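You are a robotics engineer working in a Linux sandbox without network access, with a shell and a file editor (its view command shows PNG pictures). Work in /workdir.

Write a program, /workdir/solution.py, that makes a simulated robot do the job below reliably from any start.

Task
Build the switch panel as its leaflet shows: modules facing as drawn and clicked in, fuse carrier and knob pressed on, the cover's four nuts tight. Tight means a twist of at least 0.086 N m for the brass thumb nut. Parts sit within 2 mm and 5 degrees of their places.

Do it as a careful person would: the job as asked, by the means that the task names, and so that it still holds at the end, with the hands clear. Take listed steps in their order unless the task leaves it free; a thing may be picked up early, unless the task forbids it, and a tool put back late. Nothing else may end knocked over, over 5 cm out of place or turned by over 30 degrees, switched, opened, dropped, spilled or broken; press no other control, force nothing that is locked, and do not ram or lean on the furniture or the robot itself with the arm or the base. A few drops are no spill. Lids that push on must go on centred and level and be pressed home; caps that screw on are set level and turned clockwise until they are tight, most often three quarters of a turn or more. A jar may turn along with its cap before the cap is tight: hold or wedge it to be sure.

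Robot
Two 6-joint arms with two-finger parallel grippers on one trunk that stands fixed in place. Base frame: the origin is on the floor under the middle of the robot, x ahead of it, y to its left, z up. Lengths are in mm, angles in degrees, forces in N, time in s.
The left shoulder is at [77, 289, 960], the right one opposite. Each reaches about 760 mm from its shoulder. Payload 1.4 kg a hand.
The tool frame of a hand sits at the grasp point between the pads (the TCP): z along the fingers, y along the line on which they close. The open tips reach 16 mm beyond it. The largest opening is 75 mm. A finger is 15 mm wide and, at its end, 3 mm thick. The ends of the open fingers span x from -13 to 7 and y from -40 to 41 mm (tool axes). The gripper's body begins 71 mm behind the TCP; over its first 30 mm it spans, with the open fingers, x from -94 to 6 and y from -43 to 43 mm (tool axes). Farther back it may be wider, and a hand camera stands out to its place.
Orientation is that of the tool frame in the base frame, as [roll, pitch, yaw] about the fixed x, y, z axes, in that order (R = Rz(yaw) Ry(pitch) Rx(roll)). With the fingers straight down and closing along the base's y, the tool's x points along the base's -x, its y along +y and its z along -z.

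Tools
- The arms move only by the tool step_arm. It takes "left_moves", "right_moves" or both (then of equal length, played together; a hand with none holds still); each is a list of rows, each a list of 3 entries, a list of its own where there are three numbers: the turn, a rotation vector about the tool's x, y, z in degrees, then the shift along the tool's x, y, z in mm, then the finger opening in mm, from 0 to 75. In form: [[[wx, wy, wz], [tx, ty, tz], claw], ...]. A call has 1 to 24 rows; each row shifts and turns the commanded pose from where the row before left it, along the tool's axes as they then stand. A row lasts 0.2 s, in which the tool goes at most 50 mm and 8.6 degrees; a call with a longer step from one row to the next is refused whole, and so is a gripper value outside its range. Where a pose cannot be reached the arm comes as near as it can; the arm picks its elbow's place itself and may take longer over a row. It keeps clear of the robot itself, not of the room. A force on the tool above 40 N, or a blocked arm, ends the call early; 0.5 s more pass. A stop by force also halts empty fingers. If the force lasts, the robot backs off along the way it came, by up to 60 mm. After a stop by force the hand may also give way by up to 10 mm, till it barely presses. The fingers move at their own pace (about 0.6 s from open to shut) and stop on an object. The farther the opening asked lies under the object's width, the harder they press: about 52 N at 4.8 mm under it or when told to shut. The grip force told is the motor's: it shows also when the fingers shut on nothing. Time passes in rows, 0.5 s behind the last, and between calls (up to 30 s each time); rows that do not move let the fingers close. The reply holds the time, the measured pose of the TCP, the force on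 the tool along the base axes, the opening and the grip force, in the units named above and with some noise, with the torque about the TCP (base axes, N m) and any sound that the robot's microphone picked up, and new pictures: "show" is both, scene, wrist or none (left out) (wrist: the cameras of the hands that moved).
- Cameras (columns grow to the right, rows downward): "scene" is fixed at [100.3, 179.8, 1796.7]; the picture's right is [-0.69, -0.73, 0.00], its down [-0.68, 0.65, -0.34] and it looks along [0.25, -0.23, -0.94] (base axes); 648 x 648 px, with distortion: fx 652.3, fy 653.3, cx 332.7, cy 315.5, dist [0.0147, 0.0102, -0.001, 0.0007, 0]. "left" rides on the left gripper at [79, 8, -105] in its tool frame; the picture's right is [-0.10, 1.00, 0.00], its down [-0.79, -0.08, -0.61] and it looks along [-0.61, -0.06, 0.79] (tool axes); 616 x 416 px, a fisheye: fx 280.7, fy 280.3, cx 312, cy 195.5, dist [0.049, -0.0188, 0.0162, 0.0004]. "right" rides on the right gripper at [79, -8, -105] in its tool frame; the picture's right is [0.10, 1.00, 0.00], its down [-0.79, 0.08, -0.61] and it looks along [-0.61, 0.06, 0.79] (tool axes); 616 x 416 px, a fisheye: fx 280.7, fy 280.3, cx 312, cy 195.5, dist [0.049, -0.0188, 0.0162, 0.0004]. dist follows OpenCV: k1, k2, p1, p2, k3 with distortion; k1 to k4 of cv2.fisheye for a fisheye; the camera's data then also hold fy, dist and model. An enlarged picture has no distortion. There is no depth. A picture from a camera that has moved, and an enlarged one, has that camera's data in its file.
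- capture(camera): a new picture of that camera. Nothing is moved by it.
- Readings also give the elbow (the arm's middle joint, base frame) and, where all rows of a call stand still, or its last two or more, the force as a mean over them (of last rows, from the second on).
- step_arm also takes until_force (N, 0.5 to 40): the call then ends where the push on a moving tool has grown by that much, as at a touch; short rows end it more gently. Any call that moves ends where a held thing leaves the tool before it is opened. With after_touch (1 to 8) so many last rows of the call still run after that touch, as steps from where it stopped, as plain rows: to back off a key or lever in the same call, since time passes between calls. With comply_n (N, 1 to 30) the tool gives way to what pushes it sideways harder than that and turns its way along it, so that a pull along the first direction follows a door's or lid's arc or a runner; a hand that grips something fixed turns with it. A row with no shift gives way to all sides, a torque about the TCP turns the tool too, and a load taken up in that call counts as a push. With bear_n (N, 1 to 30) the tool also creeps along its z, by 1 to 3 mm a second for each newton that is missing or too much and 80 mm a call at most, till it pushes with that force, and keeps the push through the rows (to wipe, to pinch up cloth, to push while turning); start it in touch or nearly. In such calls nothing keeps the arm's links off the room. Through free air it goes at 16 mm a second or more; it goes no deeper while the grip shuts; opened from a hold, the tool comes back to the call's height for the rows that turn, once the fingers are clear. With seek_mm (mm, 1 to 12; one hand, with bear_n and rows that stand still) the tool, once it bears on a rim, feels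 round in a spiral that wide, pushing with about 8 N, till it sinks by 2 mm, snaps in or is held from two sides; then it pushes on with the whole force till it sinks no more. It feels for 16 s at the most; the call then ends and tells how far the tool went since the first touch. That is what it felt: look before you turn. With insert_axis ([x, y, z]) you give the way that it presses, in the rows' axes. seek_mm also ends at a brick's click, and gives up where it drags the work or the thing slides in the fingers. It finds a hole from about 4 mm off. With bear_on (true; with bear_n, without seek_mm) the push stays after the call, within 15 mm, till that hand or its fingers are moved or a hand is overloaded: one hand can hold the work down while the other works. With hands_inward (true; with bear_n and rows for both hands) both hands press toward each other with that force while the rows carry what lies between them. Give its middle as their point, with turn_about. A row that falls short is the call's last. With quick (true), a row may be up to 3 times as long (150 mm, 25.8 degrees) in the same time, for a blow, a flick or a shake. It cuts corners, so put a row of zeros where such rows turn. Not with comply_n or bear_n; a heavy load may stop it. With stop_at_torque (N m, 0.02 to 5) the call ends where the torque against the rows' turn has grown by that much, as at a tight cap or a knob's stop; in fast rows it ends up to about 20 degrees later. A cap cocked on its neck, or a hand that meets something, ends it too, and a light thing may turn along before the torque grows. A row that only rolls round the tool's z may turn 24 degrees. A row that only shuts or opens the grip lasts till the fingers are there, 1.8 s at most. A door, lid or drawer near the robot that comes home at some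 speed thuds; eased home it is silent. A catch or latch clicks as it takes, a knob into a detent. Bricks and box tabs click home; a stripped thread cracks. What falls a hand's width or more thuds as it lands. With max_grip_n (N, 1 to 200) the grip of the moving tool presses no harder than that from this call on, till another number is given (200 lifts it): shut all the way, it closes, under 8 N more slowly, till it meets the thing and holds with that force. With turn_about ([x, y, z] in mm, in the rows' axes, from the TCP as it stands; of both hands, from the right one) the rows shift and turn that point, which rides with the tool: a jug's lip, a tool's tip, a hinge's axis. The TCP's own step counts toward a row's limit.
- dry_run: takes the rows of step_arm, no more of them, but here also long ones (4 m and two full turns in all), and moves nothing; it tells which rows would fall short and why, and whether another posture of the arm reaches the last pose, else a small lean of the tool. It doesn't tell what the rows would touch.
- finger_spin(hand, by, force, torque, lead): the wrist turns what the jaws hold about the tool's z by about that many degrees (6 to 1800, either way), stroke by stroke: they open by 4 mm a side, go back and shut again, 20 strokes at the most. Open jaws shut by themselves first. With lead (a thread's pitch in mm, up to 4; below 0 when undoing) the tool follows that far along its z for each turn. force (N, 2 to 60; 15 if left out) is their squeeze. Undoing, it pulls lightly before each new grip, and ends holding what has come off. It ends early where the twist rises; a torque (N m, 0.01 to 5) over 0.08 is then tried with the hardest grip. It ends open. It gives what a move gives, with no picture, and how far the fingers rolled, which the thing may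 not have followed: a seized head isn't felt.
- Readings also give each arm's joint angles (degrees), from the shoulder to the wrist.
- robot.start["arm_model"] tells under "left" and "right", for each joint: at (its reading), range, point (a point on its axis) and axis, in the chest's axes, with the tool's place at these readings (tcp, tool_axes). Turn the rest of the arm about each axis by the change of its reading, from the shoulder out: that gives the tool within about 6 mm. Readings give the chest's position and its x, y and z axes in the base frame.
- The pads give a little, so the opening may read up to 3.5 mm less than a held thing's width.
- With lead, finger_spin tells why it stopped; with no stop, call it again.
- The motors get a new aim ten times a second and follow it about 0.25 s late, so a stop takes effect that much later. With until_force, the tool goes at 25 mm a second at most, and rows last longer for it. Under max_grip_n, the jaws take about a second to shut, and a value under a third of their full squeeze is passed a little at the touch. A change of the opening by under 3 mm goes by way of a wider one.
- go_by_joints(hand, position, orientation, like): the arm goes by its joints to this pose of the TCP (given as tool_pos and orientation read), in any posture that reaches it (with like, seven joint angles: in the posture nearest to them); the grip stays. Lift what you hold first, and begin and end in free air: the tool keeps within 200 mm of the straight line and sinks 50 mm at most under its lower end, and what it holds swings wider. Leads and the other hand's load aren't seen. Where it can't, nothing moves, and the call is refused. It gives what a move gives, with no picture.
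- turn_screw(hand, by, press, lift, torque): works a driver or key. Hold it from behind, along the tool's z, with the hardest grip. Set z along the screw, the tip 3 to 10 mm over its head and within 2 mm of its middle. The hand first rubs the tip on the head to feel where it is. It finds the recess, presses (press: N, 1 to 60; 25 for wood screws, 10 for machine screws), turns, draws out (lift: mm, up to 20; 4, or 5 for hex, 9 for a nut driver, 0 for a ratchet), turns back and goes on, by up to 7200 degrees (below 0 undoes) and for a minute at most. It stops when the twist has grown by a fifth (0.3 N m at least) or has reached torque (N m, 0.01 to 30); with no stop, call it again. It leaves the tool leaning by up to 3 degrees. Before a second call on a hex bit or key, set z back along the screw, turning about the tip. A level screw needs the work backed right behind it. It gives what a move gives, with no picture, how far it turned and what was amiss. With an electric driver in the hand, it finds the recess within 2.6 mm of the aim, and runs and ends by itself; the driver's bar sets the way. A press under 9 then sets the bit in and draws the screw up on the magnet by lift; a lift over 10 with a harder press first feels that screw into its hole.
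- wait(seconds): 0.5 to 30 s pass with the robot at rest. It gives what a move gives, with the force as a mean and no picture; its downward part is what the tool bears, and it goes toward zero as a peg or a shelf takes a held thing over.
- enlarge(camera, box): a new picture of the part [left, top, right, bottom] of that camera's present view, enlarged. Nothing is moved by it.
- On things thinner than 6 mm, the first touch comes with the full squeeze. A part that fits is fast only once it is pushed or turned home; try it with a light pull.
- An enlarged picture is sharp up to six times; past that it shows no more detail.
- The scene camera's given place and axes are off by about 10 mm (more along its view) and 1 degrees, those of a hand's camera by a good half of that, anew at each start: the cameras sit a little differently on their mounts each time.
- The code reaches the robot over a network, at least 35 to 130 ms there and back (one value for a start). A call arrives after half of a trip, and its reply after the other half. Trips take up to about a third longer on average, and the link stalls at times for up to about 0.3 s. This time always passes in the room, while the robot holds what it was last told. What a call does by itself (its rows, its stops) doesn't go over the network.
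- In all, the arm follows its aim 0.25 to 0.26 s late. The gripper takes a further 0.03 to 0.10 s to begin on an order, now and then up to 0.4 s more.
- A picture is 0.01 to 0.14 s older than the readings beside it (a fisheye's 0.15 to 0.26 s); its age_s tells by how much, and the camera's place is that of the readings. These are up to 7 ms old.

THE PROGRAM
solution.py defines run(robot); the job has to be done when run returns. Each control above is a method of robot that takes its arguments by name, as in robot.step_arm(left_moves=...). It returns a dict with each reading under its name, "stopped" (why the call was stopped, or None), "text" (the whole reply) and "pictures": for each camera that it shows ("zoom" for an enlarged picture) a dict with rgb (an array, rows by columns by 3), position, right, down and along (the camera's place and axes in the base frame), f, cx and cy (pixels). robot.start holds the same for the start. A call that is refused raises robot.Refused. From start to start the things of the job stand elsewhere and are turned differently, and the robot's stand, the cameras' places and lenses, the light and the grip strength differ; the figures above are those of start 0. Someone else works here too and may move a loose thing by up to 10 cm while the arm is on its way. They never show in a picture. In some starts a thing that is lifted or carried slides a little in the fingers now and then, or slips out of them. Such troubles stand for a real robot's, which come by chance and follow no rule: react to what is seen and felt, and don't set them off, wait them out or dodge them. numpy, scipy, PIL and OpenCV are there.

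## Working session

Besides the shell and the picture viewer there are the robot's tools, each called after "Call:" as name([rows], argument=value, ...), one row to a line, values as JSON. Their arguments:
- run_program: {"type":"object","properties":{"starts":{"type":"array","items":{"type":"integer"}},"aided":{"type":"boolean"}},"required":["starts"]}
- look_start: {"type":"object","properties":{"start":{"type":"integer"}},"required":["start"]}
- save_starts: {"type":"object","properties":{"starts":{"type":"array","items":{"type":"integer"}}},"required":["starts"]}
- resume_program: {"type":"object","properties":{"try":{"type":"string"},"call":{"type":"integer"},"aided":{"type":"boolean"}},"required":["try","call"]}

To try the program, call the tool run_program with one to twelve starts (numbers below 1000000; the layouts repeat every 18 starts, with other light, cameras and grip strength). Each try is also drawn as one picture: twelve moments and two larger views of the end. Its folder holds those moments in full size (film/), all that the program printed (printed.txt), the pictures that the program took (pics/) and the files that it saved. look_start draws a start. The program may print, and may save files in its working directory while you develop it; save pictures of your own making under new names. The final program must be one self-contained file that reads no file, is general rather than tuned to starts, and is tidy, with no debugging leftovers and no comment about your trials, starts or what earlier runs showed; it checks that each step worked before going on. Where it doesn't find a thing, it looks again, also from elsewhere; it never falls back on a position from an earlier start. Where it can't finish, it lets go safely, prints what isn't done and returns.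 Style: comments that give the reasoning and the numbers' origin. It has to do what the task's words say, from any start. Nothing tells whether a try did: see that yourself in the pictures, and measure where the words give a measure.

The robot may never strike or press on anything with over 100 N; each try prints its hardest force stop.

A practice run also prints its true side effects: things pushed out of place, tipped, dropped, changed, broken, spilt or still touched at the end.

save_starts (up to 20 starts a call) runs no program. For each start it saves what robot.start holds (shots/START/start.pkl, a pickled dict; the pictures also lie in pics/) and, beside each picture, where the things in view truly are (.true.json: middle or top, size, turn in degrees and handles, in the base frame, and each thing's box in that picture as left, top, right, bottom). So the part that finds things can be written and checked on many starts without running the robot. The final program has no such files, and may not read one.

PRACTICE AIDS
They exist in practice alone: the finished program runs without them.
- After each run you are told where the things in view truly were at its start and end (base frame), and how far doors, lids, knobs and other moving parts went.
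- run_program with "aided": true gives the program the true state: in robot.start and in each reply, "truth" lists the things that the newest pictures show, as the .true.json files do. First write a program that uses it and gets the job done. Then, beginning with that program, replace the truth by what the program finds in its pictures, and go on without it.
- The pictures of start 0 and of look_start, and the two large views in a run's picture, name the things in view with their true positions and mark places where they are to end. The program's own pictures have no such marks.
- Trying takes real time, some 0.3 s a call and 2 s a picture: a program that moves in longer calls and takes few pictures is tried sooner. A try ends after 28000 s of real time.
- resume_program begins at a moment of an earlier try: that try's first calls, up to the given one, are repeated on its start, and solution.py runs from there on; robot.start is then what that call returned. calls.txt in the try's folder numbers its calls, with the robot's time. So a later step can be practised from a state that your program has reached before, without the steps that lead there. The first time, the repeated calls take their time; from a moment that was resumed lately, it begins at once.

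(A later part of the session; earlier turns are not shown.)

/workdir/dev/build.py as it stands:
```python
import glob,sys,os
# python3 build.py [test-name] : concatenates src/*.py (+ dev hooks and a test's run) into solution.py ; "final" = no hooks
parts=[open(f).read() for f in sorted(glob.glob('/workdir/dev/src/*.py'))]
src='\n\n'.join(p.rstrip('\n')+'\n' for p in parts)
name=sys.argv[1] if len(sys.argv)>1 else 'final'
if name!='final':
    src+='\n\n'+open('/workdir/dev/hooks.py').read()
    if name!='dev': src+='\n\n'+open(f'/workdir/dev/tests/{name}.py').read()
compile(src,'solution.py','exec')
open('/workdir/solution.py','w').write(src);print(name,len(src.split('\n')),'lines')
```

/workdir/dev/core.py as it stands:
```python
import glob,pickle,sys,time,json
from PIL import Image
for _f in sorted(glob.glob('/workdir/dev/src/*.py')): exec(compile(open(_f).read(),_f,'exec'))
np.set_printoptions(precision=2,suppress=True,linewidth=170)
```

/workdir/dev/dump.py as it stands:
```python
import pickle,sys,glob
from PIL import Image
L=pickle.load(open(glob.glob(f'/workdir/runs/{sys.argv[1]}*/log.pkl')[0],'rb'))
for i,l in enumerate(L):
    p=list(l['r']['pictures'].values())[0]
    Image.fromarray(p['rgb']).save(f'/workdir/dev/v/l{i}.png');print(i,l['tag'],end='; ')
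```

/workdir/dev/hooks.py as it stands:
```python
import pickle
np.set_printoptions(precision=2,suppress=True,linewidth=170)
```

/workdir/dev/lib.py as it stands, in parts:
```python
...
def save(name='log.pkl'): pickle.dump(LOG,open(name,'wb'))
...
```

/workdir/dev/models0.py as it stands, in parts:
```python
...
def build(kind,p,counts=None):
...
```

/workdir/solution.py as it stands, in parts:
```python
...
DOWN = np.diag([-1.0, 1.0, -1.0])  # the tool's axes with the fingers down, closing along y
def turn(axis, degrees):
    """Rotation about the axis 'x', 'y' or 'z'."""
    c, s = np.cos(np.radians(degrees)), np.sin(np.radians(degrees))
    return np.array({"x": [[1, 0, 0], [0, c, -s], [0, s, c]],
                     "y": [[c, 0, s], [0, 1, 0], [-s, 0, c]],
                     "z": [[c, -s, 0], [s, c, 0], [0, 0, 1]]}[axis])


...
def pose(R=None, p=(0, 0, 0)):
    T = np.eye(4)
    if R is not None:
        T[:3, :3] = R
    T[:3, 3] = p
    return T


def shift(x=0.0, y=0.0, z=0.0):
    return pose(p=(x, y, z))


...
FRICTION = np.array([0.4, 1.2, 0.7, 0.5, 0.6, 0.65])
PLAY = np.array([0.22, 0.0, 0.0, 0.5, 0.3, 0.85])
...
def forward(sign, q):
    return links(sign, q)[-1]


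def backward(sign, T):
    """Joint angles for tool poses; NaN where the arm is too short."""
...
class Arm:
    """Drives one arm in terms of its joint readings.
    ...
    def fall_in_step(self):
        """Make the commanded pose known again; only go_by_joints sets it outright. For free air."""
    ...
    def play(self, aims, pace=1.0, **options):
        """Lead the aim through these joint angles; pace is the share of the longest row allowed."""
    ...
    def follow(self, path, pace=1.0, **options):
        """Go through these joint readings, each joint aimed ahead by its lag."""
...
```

Call:
run_program(starts=[3])

```text
start 3: the program ran to its end; ended at 167 s after 108 calls; force stops 0; side effects: none; picture: runs/012_start3/film.png
truly, at the start (base frame, mm): yellow switch panel base middle [504.0, 4.0, 770.0], turned -85.0 degrees; brown cover plate middle [545.0, 320.0, 754.0], turned 0.0 degrees; grey fuse base middle [517.0, -285.0, 755.0], turned -54.0 degrees; red pilot lamp module middle [405.0, -389.0, 756.0], turned 49.0 degrees; rocker switch middle [486.0, -451.0, 758.0], turned 142.0 degrees; rocker switch middle [657.0, -259.0, 758.0], turned -85.0 degrees; rocker switch middle [579.0, -436.0, 758.0], turned -97.0 degrees; rocker switch middle [620.0, -320.0, 758.0], turned 69.0 degrees; dimmer module middle [653.0, -403.0, 760.0], turned -96.0 degrees; black usb module middle [478.0, -370.0, 755.0], turned -176.0 degrees; three-pin socket module middle [405.0, -239.0, 755.0], turned -3.0 degrees; three-pin socket module middle [554.0, -350.0, 755.0], turned -173.0 degrees; three-pin socket module middle [538.0, -211.0, 755.0], turned -75.0 degrees; blue fuse carrier middle [728.0, -386.0, 751.0], turned 74.0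 degrees; black dimmer knob middle [603.0, -484.0, 747.0], turned 171.0 degrees; brass thumb nut middle [382.0, 35.0, 747.0], turned 80.0 degrees
truly, at the end (base frame, mm): yellow switch panel base middle [504.0, 4.0, 770.0], turned -85.0 degrees; brown cover plate middle [545.0, 320.0, 754.0], turned 0.0 degrees; grey fuse base middle [517.0, -285.0, 755.0], turned -54.0 degrees; red pilot lamp module middle [405.0, -389.0, 756.0], turned 49.0 degrees; rocker switch middle [486.0, -451.0, 758.0], turned 142.0 degrees; rocker switch middle [657.0, -259.0, 758.0], turned -85.0 degrees; rocker switch middle [579.0, -436.0, 758.0], turned -97.0 degrees; rocker switch middle [620.0, -320.0, 758.0], turned 69.0 degrees; dimmer module middle [653.0, -403.0, 760.0], turned -96.0 degrees; black usb module middle [478.0, -370.0, 755.0], turned -176.0 degrees; three-pin socket module middle [405.0, -239.0, 755.0], turned -3.0 degrees; three-pin socket module middle [554.0, -350.0, 755.0], turned -173.0 degrees; three-pin socket module middle [538.0, -211.0, 755.0], turned -75.0 degrees; blue fuse carrier middle [728.0, -386.0, 751.0], turned 74.0 degrees; black dimmer knob middle [603.0, -484.0, 747.0], turned 171.0 degrees; brass thumb nut middle [382.0, 35.0, 747.0], turned 80.0 degrees
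0.16  2.74] down [-0.3   0.32  3.85]
[-1.08  0.25  1.54] [0.98 1.68 4.16] [-1.28 -0.36 -0.47] [ 0.04 -0.21  0.45 -0.13 -0.06 -0.21]
[-2.97 -2.47 -2.34] [ 1.69 -0.33 -0.06] [ 0.65  0.76 -0.24] [ 0.02  0.21 -0.3   0.03 -0.03 -0.01]
[-2.52 -1.95 -2.58] [ 1.33  0.58 -0.69] [-1.18 -1.12 -1.8 ] [ 0.05  0.15 -0.03  0.38  0.23 -0.08]
[ 0.35  1.91 -3.85] [-1.76 -1.88 -6.65] [ 0.53 -0.08 -5.06] [-0.08  0.53  0.14 -0.48 -0.13  0.03]
[-2.83 -1.4  -4.88] [ 0.55 -0.58 -3.78] [ 0.86 -0.39 -3.34] [ 0.05  0.45 -0.07 -0.26  0.39 -0.22]
[-1.39  0.98 -6.82] [-1.6  -1.63 -6.2 ] [-0.51 -0.09 -5.65] [-0.07  0.54  0.16 -0.26 -0.24  0.33]
[-0.4  -0.13 -1.42] [-0.41  0.06 -1.42] [ 0.04  0.62 -1.23] [ 0.09  0.12  0.09 -0.25  0.15  0.05]
lag [ 0.3   0.12  0.59 -0.43  0.52  0.54]
 down [ 1.1  -1.71  1.08] down [-0.31  0.6   3.08] down [ 1.37 -1.76  6.34] down [0.6  1.49 8.07]
0 [ 386.99 -178.13  778.02] [-0.23  0.67  0.75 -0.58 -0.49 -0.56] [-0.5  1.   1.9] [-0.03, -0.01, -0.04]
1 [ 386.9  -176.82  775.31] [ 0.17  0.98  0.61 -0.5   0.44  0.64] [0.6 0.5 1.3] [0.0, 0.04, 0.07]
2 [ 386.92 -178.2   770.81] [-0.22  0.79  0.75 -0.72 -0.49  0.54] [-0.2  0.3  1.6] [-0.08, 0.0, 0.04]
3 [ 387.53 -176.32  767.5 ] [ 0.15  0.85  0.9  -0.72  0.44  0.43] [-0.3  1.   1.5] [-0.03, 0.02, 0.04]
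4 [ 387.51 -178.    763.26] [-0.22  0.85  0.79 -0.71 -0.49 -0.66] [0.3 1.9 2. ] [-0.05, 0.02, 0.0]
5 [ 387.33 -177.08  759.31] [ 0.21  1.02  0.55 -0.4   0.42 -0.46] [-0.2  0.3  1.2] [0.0, 0.02, -0.07]
6 [ 387.78 -178.02  755.91] [-0.22  1.04  0.67 -0.62 -0.49  0.64] [-0.4  0.7  1.1] [-0.03, 0.0, 0.05]
7 [ 387.42 -176.52  755.5 ] [ 0.16  1.59  0.71 -1.13  0.44  0.54] [-1.2 -0.8  5.3] [0.03, 0.02, 0.03]
8 [ 388.02 -177.85  755.38] [-0.24  2.16  0.76 -1.72 -0.53  0.54] [-0.9 -0.3  8.6] [-0.04, 0.01, 0.04]
9 [ 387.43 -176.79  754.97] [ 0.19  2.68  0.85 -2.38  0.42  0.54] [-2.9 -1.1  9.4] [0.02, 0.01, 0.03]
10 [ 387.9  -177.76  754.89] [-0.25  3.24  0.92 -3.01 -0.52  0.54] [-1.4 -1.4 12. ] [-0.06, 0.06, 0.06]
11 [ 387.42 -176.61  754.57] [ 0.17  3.67  1.18 -3.86  0.44  0.53] [-1.6 -1.5 14.3] [-0.02, 0.06, 0.02]
12 [ 388.2  -177.44  754.4 ] [-0.26  4.05  1.54 -4.76 -0.47  0.52] [-3.  -0.6 17.2] [-0.1, 0.09, 0.05]
13 [ 387.59 -176.78  754.12] [ 0.24  4.64  1.53 -5.4   0.5   0.52] [-2.3 -0.8 19.5] [-0.04, 0.08, 0.06]
14 [ 388.3  -178.2   754.07] [-0.2   5.12  1.76 -6.24  0.5   0.52] [-2.5 -1.2 22.8] [-0.04, 0.12, 0.06]
15 [ 387.77 -176.41  753.89] [ 0.2   5.45  2.19 -7.32  0.5   0.51] [-1.8 -3.  23.3] [0.01, 0.11, 0.07]
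```

```bash
cd /workdir; head -28 runs/012_start3/printed.txt | cut -c1-130
```

```text
[-0.41  2.46 -3.02] [-0.41 -3.11 -2.31] [ 0.09  1.06 -0.11] [ 0.02  0.14 -0.21  0.04 -0.21  0.11]
[ 0.17 -0.57 -0.37] [-0.41 -0.16 -0.98] [-0.83  0.05 -0.98] [0.13 0.09 0.08 0.04 0.2  0.22]
[-1.2  -1.09 -0.44] [1.61 0.81 1.04] [-0.64  0.31  0.68] [ 0.02 -0.05 -0.05  0.15 -0.19 -0.14]
[ 1.27 -0.84  0.25] [0.26 0.98 2.45] [-0.65  0.26  0.17] [ 0.12 -0.13  0.18 -0.07  0.1   0.02]
[-0.51  0.82  0.36] [ 0.99 -1.76 -1.87] [-0.29  0.17 -0.09] [ 0.11  0.08 -0.12  0.15  0.21  0.14]
[0.4  0.35 2.65] [0.44 0.64 1.83] [-0.6  -1.16 -0.94] [-0.14  0.15  0.01  0.18 -0.2  -0.24]
[ 0.58  1.18 -0.22] [-0.13 -1.63 -1.78] [-0.45  0.9   0.79] [ 0.11  0.07 -0.3   0.31  0.02  0.35]
lag [ 0.41  0.94  0.58 -0.56  0.63  0.43]
 down [ 0.91 -1.51  0.75] down [0.38 1.51 2.86] down [ 2.28 -0.52  3.28] down [0.44 1.1  3.11]
[2.42 1.77 1.27] [-2.88 -1.2  -0.84] [ 1.13 -0.33 -0.22] [-0.07  0.14 -0.18  0.01  0.13 -0.09]
[0.58 0.94 0.16] [-1.95 -2.57 -0.83] [-0.56  1.24 -1.33] [ 0.12  0.15  0.02 -0.17 -0.14 -0.06]
[ 0.23 -1.53  1.3 ] [ 1.35  1.39 -0.64] [ 0.83  0.5  -0.62] [-0.08  0.04  0.04 -0.31 -0.15  0.04]
[0.03 1.29 3.26] [0.41 0.17 1.2 ] [-0.59  0.47 -0.65] [ 0.02  0.12 -0.07  0.07 -0.22 -0.07]
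[ 0.76 -2.25 -0.62] [ 0.15  0.55 -1.8 ] [-1.7  -0.18 -1.48] [ 0.16  0.17  0.07  0.2   0.06 -0.13]
[ 0.09  0.25 -2.03] [ 0.46 -0.53 -2.65] [ 0.18 -0.13 -2.76] [ 0.01  0.43 -0.11 -0.11  0.15  0.29]
[-1.37 -0.29 -0.97] [ 0.42  1.15 -1.48] [ 0.09 -1.57 -0.16] [-0.23  0.08 -0.11  0.26 -0.13  0.3 ]
lag [ 0.47  0.16  0.78 -0.48  0.52  0.35]
 down [ 1.01 -0.48  3.24] down [-0.65 -0.47  1.72] down [-0.49 -0.16  2.74] down [-0.3   0.32  3.85]
[-1.08  0.25  1.54] [0.98 1.68 4.16] [-1.28 -0.36 -0.47] [ 0.04 -0.21  0.45 -0.13 -0.06 -0.21]
[-2.97 -2.47 -2.34] [ 1.69 -0.33 -0.06] [ 0.65  0.76 -0.24] [ 0.02  0.21 -0.3   0.03 -0.03 -0.01]
[-2.52 -1.95 -2.58] [ 1.33  0.58 -0.69] [-1.18 -1.12 -1.8 ] [ 0.05  0.15 -0.03  0.38  0.23 -0.08]
[ 0.35  1.91 -3.85] [-1.76 -1.88 -6.65] [ 0.53 -0.08 -5.06] [-0.08  0.53  0.14 -0.48 -0.13  0.03]
[-2.83 -1.4  -4.88] [ 0.55 -0.58 -3.78] [ 0.86 -0.39 -3.34] [ 0.05  0.45 -0.07 -0.26  0.39 -0.22]
[-1.39  0.98 -6.82] [-1.6  -1.63 -6.2 ] [-0.51 -0.09 -5.65] [-0.07  0.54  0.16 -0.26 -0.24  0.33]
[-0.4  -0.13 -1.42] [-0.41  0.06 -1.42] [ 0.04  0.62 -1.23] [ 0.09  0.12  0.09 -0.25  0.15  0.05]
lag [ 0.3   0.12  0.59 -0.43  0.52  0.54]
 down [ 1.1  -1.71  1.08] down [-0.31  0.6   3.08] down [ 1.37 -1.76  6.34] down [0.6  1.49 8.07]
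0 [ 386.99 -178.13  778.02] [-0.23  0.67  0.75 -0.58 -0.49 -0.56] [-0.5  1.   1.9] [-0.03, -0.01, -0.04]
```

```bash
cd /workdir/dev; cat > t.py <<'EOF'
from lib import *
D=pickle.load(open('../runs/010_start3/data.pkl','rb'))
for k in (0,1,2):
  S=D[65*k+36:65*k+65]
  q=np.array([d['q'] for d in S]);dq=np.diff(q,axis=0)
  for j in range(6): print(j,' '.join(f'{100*v:3.0f}' for v in dq[:,j]))
  print()
EOF
python3 t.py
```

```text
0   5   1   2   4   6   1  10   5  -0   3  -1  10  -3   8  13  11  20  13  10   8   8   1  17   8   2   5   2   1
1 -17  -2   8  -3   7   1  -6   7  -1   4  -2  29  29  35  -1  13  43   4  52  42  -1  23  35  19   1   0   6   9
2   2   4 -10   7 -11  34  43  -6  24  26  37  11   4  35  55  28  26  35 -11   0  84   9   5  22   6   5  -3  -5
3 -26  -1  12  -4  34  13  -8  38  16  29   5  20  47  20   7  10  32   2  40  48  -2  -0  31  21   3  -4   7   6
4   9   0   2   9   2   4  13  12  12  24   1  42   0  31  20  19  27  19  26   7  17  16  16  11  -1   9  -1  -1
5   5   1  12  -6   6  31  20  15  10  52  19  40  -3  48  13  31  40   3  50   8   7  31  16  58   2   5   2   1

0 -26   0   9   2   4  17  -4   5   2   2   3   2  19  19   5   7  15  11  23  -1   7  12   3  27   4  -0   0  10
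1 -13   9  -2  -1   6  -4  -3  22  42  -7  39  61   0   9  25  46  33   7  13  46  28  15  20  27  -4   7  -1   7
2   9 -10   3   4  -3  21  19  27   8  56  17  -1  63  22   5  17  27  39  26   1  59   4  30  26   8  -3   4  -3
3 -15  10  -1  -3   7   2  14  19  29  10  33  30   6   8  30  18  50   5  11  34  14   2  31  19  -3   6  -3   6
4 -11   0  10   0   1  13  -8  27  24   3  22  22  31  21  20   9  19  17  38  18  14  29   3  34   8  -0  -0   9
5  -6   0  -1   2   4  27   5  55  22  21  13  32  19  49  -5  37  15  61  13   9  47   2  42  27  14  -0   0   0

0  -1  -1  -1   3   5   3   9   7   3   6  -4   8  -0  10  12   5  17   5   8   9  19  11   8   6   5   3   3   3
1  -1  -2   3   8  -1   2  -8  13  -6  -0  -1   6  32  -2  33   1  55  39   7  31   8  34  36   9  26  -1   2  -1
2   2   5  -3 -16   9  64  22 -22  52  24  16  67  -1  55 -16  49 -23  32  17  42  59   0   1  83 -10  10  -9  10
3 -11  -3  -0  18   2   4   6  48 -17   6  -6  17  60  -3  23   0  68  19   6  17   4  17  54 -11  15  -8  17  -8
4 -11  -1  -1   2   4   5   2  28   4  31  19  42  -5   8  27  10  34   3  19  25  38  29  11  15   1   1  -4   1
5  -1  -1  -1   2   3   0  37  20  41  12  36  14  31  24  10  29  22  21  16  59  17  19  26  16   5   2  -6   2
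```

```bash
cd /workdir/dev
cat > tests/servo.py <<'EOF'
def dn(p,yaw=0,lean=0): return pose(turn('z',yaw)@turn('y',-lean)@DOWN,p)
def run(robot):
    R=Arm(robot,'right');L=Arm(robot,'left');rng=np.random.default_rng(1);D=[]
    for a in(L,R):
        a.fall_in_step();a.follow([backward(a.sign,dn([280,-300*a.sign,960]))])
    for gi,G in enumerate((dn([420,0,855],90,10),dn([540,0,870],15,35))):
        R.follow([backward(1,shift(z=60)@G)]);R.follow([backward(1,G)])
        s=np.where(backward(1,shift(z=-10)@G)-backward(1,G)>=0,1,-1)
        B=2*FRICTION+2*PLAY
        for v in range(7):
          for k in range(9):
            q=backward(1,shift(*rng.normal(0,1.,3))@G)+s*FRICTION
            run={0:.7,1:1.5,2:1.5,3:3,4:1.5}.get(v,0);u=q-s*(B+run)
            if v in(0,1,3): aims=[u,u,q,q]
            elif v==2: aims=[u,u,q-s*run,q-s*run*.6,q-s*run*.3,q-s*run*.1,q,q]
            elif v==4: aims=[u,u,q+s*.5*FRICTION,q-s*FRICTION,q-s*FRICTION]
            elif v==5: aims=[q-s*FRICTION+s*FRICTION*(-1)**i*(2.2-i*.2) for i in range(10) for _ in range(2)]+[q-s*FRICTION]
            elif v==6: aims=[q-s*FRICTION+s*FRICTION*(-1)**i*(4-i*.25) for i in range(16)]+[q-s*FRICTION]
            R.play(aims);r=R.reply
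            D.append(dict(g=gi,v=v,s=s,aim=q,q=R.q,raw=np.delete(r['right_joint angles'],2),p=r['right_tool_pos'],o=r['right_orientation']))
    for k in range(12):
        R.play([R.aim]);r=R.reply
        D.append(dict(g=2,v=0,s=s,aim=q,q=R.q,raw=np.delete(r['right_joint angles'],2),p=r['right_tool_pos'],o=r['right_orientation']))
    pickle.dump(D,open('d.pkl','wb'))
    for g in range(2):
      for v in range(7):
        S=[d for d in D if d['g']==g and d['v']==v][1:]
        e=np.array([(d['aim']-d['q'])*d['s'] for d in S]);p=np.array([d['p']-forward(1,d['aim'])[:3,3] for d in S])
        print(g,v,e.mean(0),e.std(0),p.std(0))
    S=D[-12:]
    for k in('raw','p','o','q'): print(k,np.diff([d[k] for d in S],axis=0).std(0)/1.41)
EOF
python3 build.py servo
```

```text
servo 460 lines
```

Call:
run_program(starts=[3])

```text
start 3: the program ran to its end; ended at 412 s after 164 calls; force stops 0; side effects: none; picture: runs/013_start3/film.png
truly, at the start (base frame, mm): yellow switch panel base middle [504.0, 4.0, 770.0], turned -85.0 degrees; brown cover plate middle [545.0, 320.0, 754.0], turned 0.0 degrees; grey fuse base middle [517.0, -285.0, 755.0], turned -54.0 degrees; red pilot lamp module middle [405.0, -389.0, 756.0], turned 49.0 degrees; rocker switch middle [486.0, -451.0, 758.0], turned 142.0 degrees; rocker switch middle [657.0, -259.0, 758.0], turned -85.0 degrees; rocker switch middle [579.0, -436.0, 758.0], turned -97.0 degrees; rocker switch middle [620.0, -320.0, 758.0], turned 69.0 degrees; dimmer module middle [653.0, -403.0, 760.0], turned -96.0 degrees; black usb module middle [478.0, -370.0, 755.0], turned -176.0 degrees; three-pin socket module middle [405.0, -239.0, 755.0], turned -3.0 degrees; three-pin socket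 module middle [554.0, -350.0, 755.0], turned -173.0 degrees; three-pin socket module middle [538.0, -211.0, 755.0], turned -75.0 degrees; blue fuse carrier middle [728.0, -386.0, 751.0], turned 74.0 degrees; black dimmer knob middle [603.0, -484.0, 747.0], turned 171.0 degrees; brass thumb nut middle [382.0, 35.0, 747.0], turned 80.0 degrees
truly, at the end (base frame, mm): yellow switch panel base middle [504.0, 4.0, 770.0], turned -85.0 degrees; brown cover plate middle [545.0, 320.0, 754.0], turned 0.0 degrees; grey fuse base middle [517.0, -285.0, 755.0], turned -54.0 degrees; red pilot lamp module middle [405.0, -389.0, 756.0], turned 49.0 degrees; rocker switch middle [486.0, -451.0, 758.0], turned 142.0 degrees; rocker switch middle [657.0, -259.0, 758.0], turned -85.0 degrees; rocker switch middle [579.0, -436.0, 758.0], turned -97.0 degrees; rocker switch middle [620.0, -320.0, 758.0], turned 69.0 degrees; dimmer module middle [653.0, -403.0, 760.0], turned -96.0 degrees; black usb module middle [478.0, -370.0, 755.0], turned -176.0 degrees; three-pin socket module middle [405.0, -239.0, 755.0], turned -3.0 degrees; three-pin socket module middle [554.0, -350.0, 755.0], turned -173.0 degrees; three-pin socket module middle [538.0, -211.0, 755.0], turned -75.0 degrees; blue fuse carrier middle [728.0, -386.0, 751.0], turned 74.0 degrees; black dimmer knob middle [603.0, -484.0, 747.0], turned 171.0 degrees; brass thumb nut middle [382.0, 35.0, 747.0], turned 80.0 degrees
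0 0 [0.39 0.99 0.39 0.42 0.76 0.68] [0.09 0.13 0.19 0.1  0.08 0.1 ] [0.86 0.64 1.17]
0 1 [0.24 1.09 0.62 0.58 0.78 0.74] [0.07 0.19 0.41 0.32 0.13 0.06] [0.69 0.34 0.53]
0 2 [0.47 1.25 0.48 0.37 0.61 0.59] [0.05 0.16 0.17 0.12 0.11 0.07] [0.32 0.3  1.17]
0 3 [0.1  0.78 0.3  0.65 0.63 0.67] [0.07 0.17 0.35 0.25 0.06 0.14] [0.77 0.67 0.57]
0 4 [0.46 1.43 0.55 0.86 0.91 1.14] [0.08 0.17 0.24 0.21 0.07 0.04] [0.67 0.45 0.64]
0 5 [0.47 0.98 0.43 0.39 0.5  0.69] [0.03 0.15 0.29 0.17 0.03 0.07] [0.41 0.47 0.32]
0 6 [0.43 0.78 0.75 0.5  0.49 0.54] [0.04 0.13 0.12 0.08 0.07 0.11] [0.42 0.25 0.76]
1 0 [0.41 0.91 1.06 0.93 0.81 0.74] [0.09 0.17 0.25 0.25 0.08 0.08] [1.01 0.55 1.99]
1 1 [0.29 0.96 1.1  0.96 0.93 0.74] [0.06 0.21 0.39 0.32 0.1  0.07] [0.51 0.44 0.75]
1 2 [0.51 0.95 1.01 0.55 0.72 0.67] [0.05 0.1  0.38 0.3  0.07 0.06] [0.57 0.41 1.35]
1 3 [0.08 0.44 0.81 0.94 0.94 0.77] [0.06 0.19 0.45 0.31 0.08 0.19] [0.56 0.77 1.15]
1 4 [0.51 0.8  2.   1.51 1.12 1.15] [0.05 0.12 0.31 0.15 0.09 0.08] [0.96 0.44 0.85]
1 5 [0.55 0.29 1.44 0.74 0.66 0.67] [0.04 0.18 0.22 0.15 0.07 0.08] [0.52 0.29 1.84]
1 6 [0.43 0.62 1.1  0.69 0.48 0.53] [0.04 0.17 0.24 0.16 0.1  0.08] [0.55 0.36 1.43]
raw [0. 0. 0. 0. 0. 0.]
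p [0.04 0.02 0.02]
o [0. 0. 0.]
q [0. 0. 0. 0. 0. 0.]
```

```bash
cd /workdir/dev; cat > t.py <<'EOF'
from core import *
D=pickle.load(open('../runs/013_start3/d.pkl','rb'))
for g,v in((0,1),(0,6),(1,2)):
  for d in [d for d in D if d['g']==g and d['v']==v]:
    T=pose(Rotation.from_euler('xyz',d['o'],degrees=True).as_matrix(),d['p'])
    print(d['aim'],(d['aim']-d['raw'])*d['s'],backward(1,T)-d['raw'])
  print(d['s'])
EOF
python3 t.py
```

```text
[ 41.59  50.19  63.    61.58  83.09 -47.73] [0.19 0.99 0.6  0.52 0.59 0.77] [ 0.06 -0.03  0.1  -0.04  0.08  0.05]
[ 41.27  50.53  62.53  61.76  83.05 -48.05] [0.27 0.73 1.33 0.94 0.75 0.75] [-0.03 -0.02  0.07 -0.03  0.02 -0.03]
[ 41.43  50.81  61.8   62.19  83.07 -47.88] [0.33 1.01 1.   0.91 0.87 0.82] [ 0.01  0.03 -0.02 -0.07 -0.08  0.02]
[ 41.43  49.83  63.66  61.3   83.07 -47.89] [0.23 1.03 0.66 0.9  0.87 0.71] [ 0.04 -0.   -0.03  0.03  0.02 -0.11]
[ 41.42  50.08  63.41  61.31  83.07 -47.9 ] [0.22 1.28 0.21 0.29 0.57 0.8 ] [ 0.    0.02 -0.12  0.12  0.04  0.01]
[ 41.46  50.07  63.3   61.43  83.08 -47.86] [0.26 0.97 0.7  0.67 0.78 0.74] [-0.02  0.   -0.02 -0.02 -0.02 -0.03]
[ 41.53  50.3   62.97  61.51  83.08 -47.78] [ 0.33  1.3  -0.03 -0.01  0.88  0.62] [ 0.02  0.   -0.08  0.06 -0.07 -0.06]
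[ 41.57  50.54  62.36  61.88  83.09 -47.74] [0.27 1.04 0.76 0.62 0.89 0.76] [ 0.04 -0.   -0.07  0.16  0.02  0.03]
[ 41.67  50.23  63.1   61.43  83.1  -47.65] [0.07 1.23 0.2  0.37 0.6  0.75] [ 0.01  0.02 -0.1  -0.03  0.08  0.02]
[ 1  1  1 -1  1  1]
[ 41.61  50.13  63.    61.64  83.09 -47.71] [0.41 0.53 0.5  0.26 0.49 0.39] [ 0.02 -0.04  0.04 -0.04  0.04  0.07]
[ 41.66  50.76  61.98  62.02  83.1  -47.65] [0.36 0.96 0.48 0.48 0.4  0.35] [ 0.01 -0.01  0.07 -0.12  0.   -0.01]
[ 41.57  50.1   63.23  61.44  83.09 -47.74] [0.47 0.6  0.93 0.56 0.49 0.56] [ 0.04  0.05 -0.03  0.03  0.01  0.01]
[ 41.53  50.27  62.88  61.64  83.08 -47.79] [0.43 0.77 0.68 0.36 0.38 0.41] [ 0.01  0.04 -0.17  0.07 -0.04 -0.09]
[ 41.74  50.06  63.42  61.27  83.11 -47.57] [0.44 0.56 0.82 0.53 0.51 0.63] [ 0.02 -0.06  0.03 -0.03  0.02 -0.01]
[ 41.69  50.07  62.98  61.72  83.1  -47.63] [0.39 0.87 0.78 0.58 0.5  0.47] [-0.01 -0.   -0.04  0.04  0.02 -0.01]
[ 41.51  50.43  62.84  61.51  83.08 -47.8 ] [0.41 0.83 0.84 0.49 0.48 0.6 ] [-0.01  0.04 -0.05  0.06  0.05 -0.01]
[ 41.39  51.1   61.68  62.02  83.07 -47.92] [0.49 0.8  0.68 0.58 0.57 0.58] [ 0.01  0.19 -0.21  0.08  0.02 -0.03]
[ 41.61  50.16  63.47  61.14  83.09 -47.71] [0.51 0.86 0.67 0.56 0.59 0.69] [ 0.03 -0.07  0.01 -0.08  0.01  0.03]
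[ 1  1  1 -1  1  1]
[ 34.63  50.27  64.59  33.06 101.49  16.59] [0.53 0.77 1.19 0.84 0.59 0.59] [ 0.04 -0.03 -0.02 -0.02 -0.06 -0.01]
[ 34.51  50.09  64.88  32.95 101.42  16.5 ] [0.41 0.89 1.08 0.55 0.62 0.7 ] [-0.05 -0.07  0.03  0.02 -0.11 -0.01]
[ 34.31  50.35  64.35  33.19 101.31  16.32] [0.61 0.85 1.25 0.81 0.71 0.72] [ 0.04  0.04 -0.09  0.12  0.02  0.05]
[ 34.27  50.23  64.39  33.26 101.29  16.29] [0.57 1.03 1.09 0.74 0.79 0.69] [ 0.06  0.13 -0.17  0.08  0.06  0.05]
[ 34.31  50.07  64.81  33.   101.31  16.32] [0.51 0.87 1.11 0.6  0.71 0.62] [ 0.02  0.05 -0.24  0.14 -0.02  0.06]
[ 34.31  50.43  64.38  33.07 101.31  16.32] [0.51 0.83 1.18 0.63 0.71 0.62] [-0.05 -0.04 -0.02 -0.   -0.06 -0.  ]
[ 34.15  50.23  64.78  32.84 101.23  16.19] [0.55 1.13 0.58 0.16 0.83 0.69] [ 0.04 -0.04 -0.02  0.07  0.11  0.09]
[ 34.23  50.11  64.75  33.01 101.27  16.26] [ 0.43  1.01  0.25 -0.01  0.67  0.56] [-0.04  0.04 -0.02  0.03 -0.01  0.05]
[ 34.44  50.5   64.27  33.14 101.39  16.44] [0.54 0.9  1.47 0.96 0.69 0.74] [ 0.04  0.02  0.01 -0.05 -0.01  0.08]
[ 1  1  1 -1  1  1]
```

```bash
cd /workdir; python3 dev/dump.py 007 >/dev/null; cd dev; python3 - <<'EOF'
from core import *
L=pickle.load(open('../runs/007_start16/log.pkl','rb'))
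ims=[]
for i in (33,35,37,39):
    l=L[i];p=list(l['r']['pictures'].values())[0];print(l['box'],l['w'],p['f'],p['cx'],p['cy'])
    ims.append((255*(p['rgb']/255.)**.6).astype(np.uint8)[150:])
Image.fromarray(np.vstack([np.hstack(ims[:2]),np.hstack(ims[2:])])).save('v/a.png')
EOF
```

```text
[200, 100, 424, 324] 44.8 688.7 307.8 258.3
[200, 100, 424, 324] 0.3 688.7 307.8 258.3
[200, 100, 424, 324] 44.8 688.7 307.8 258.3
[200, 100, 424, 324] 0.1 688.7 307.8 258.3
```

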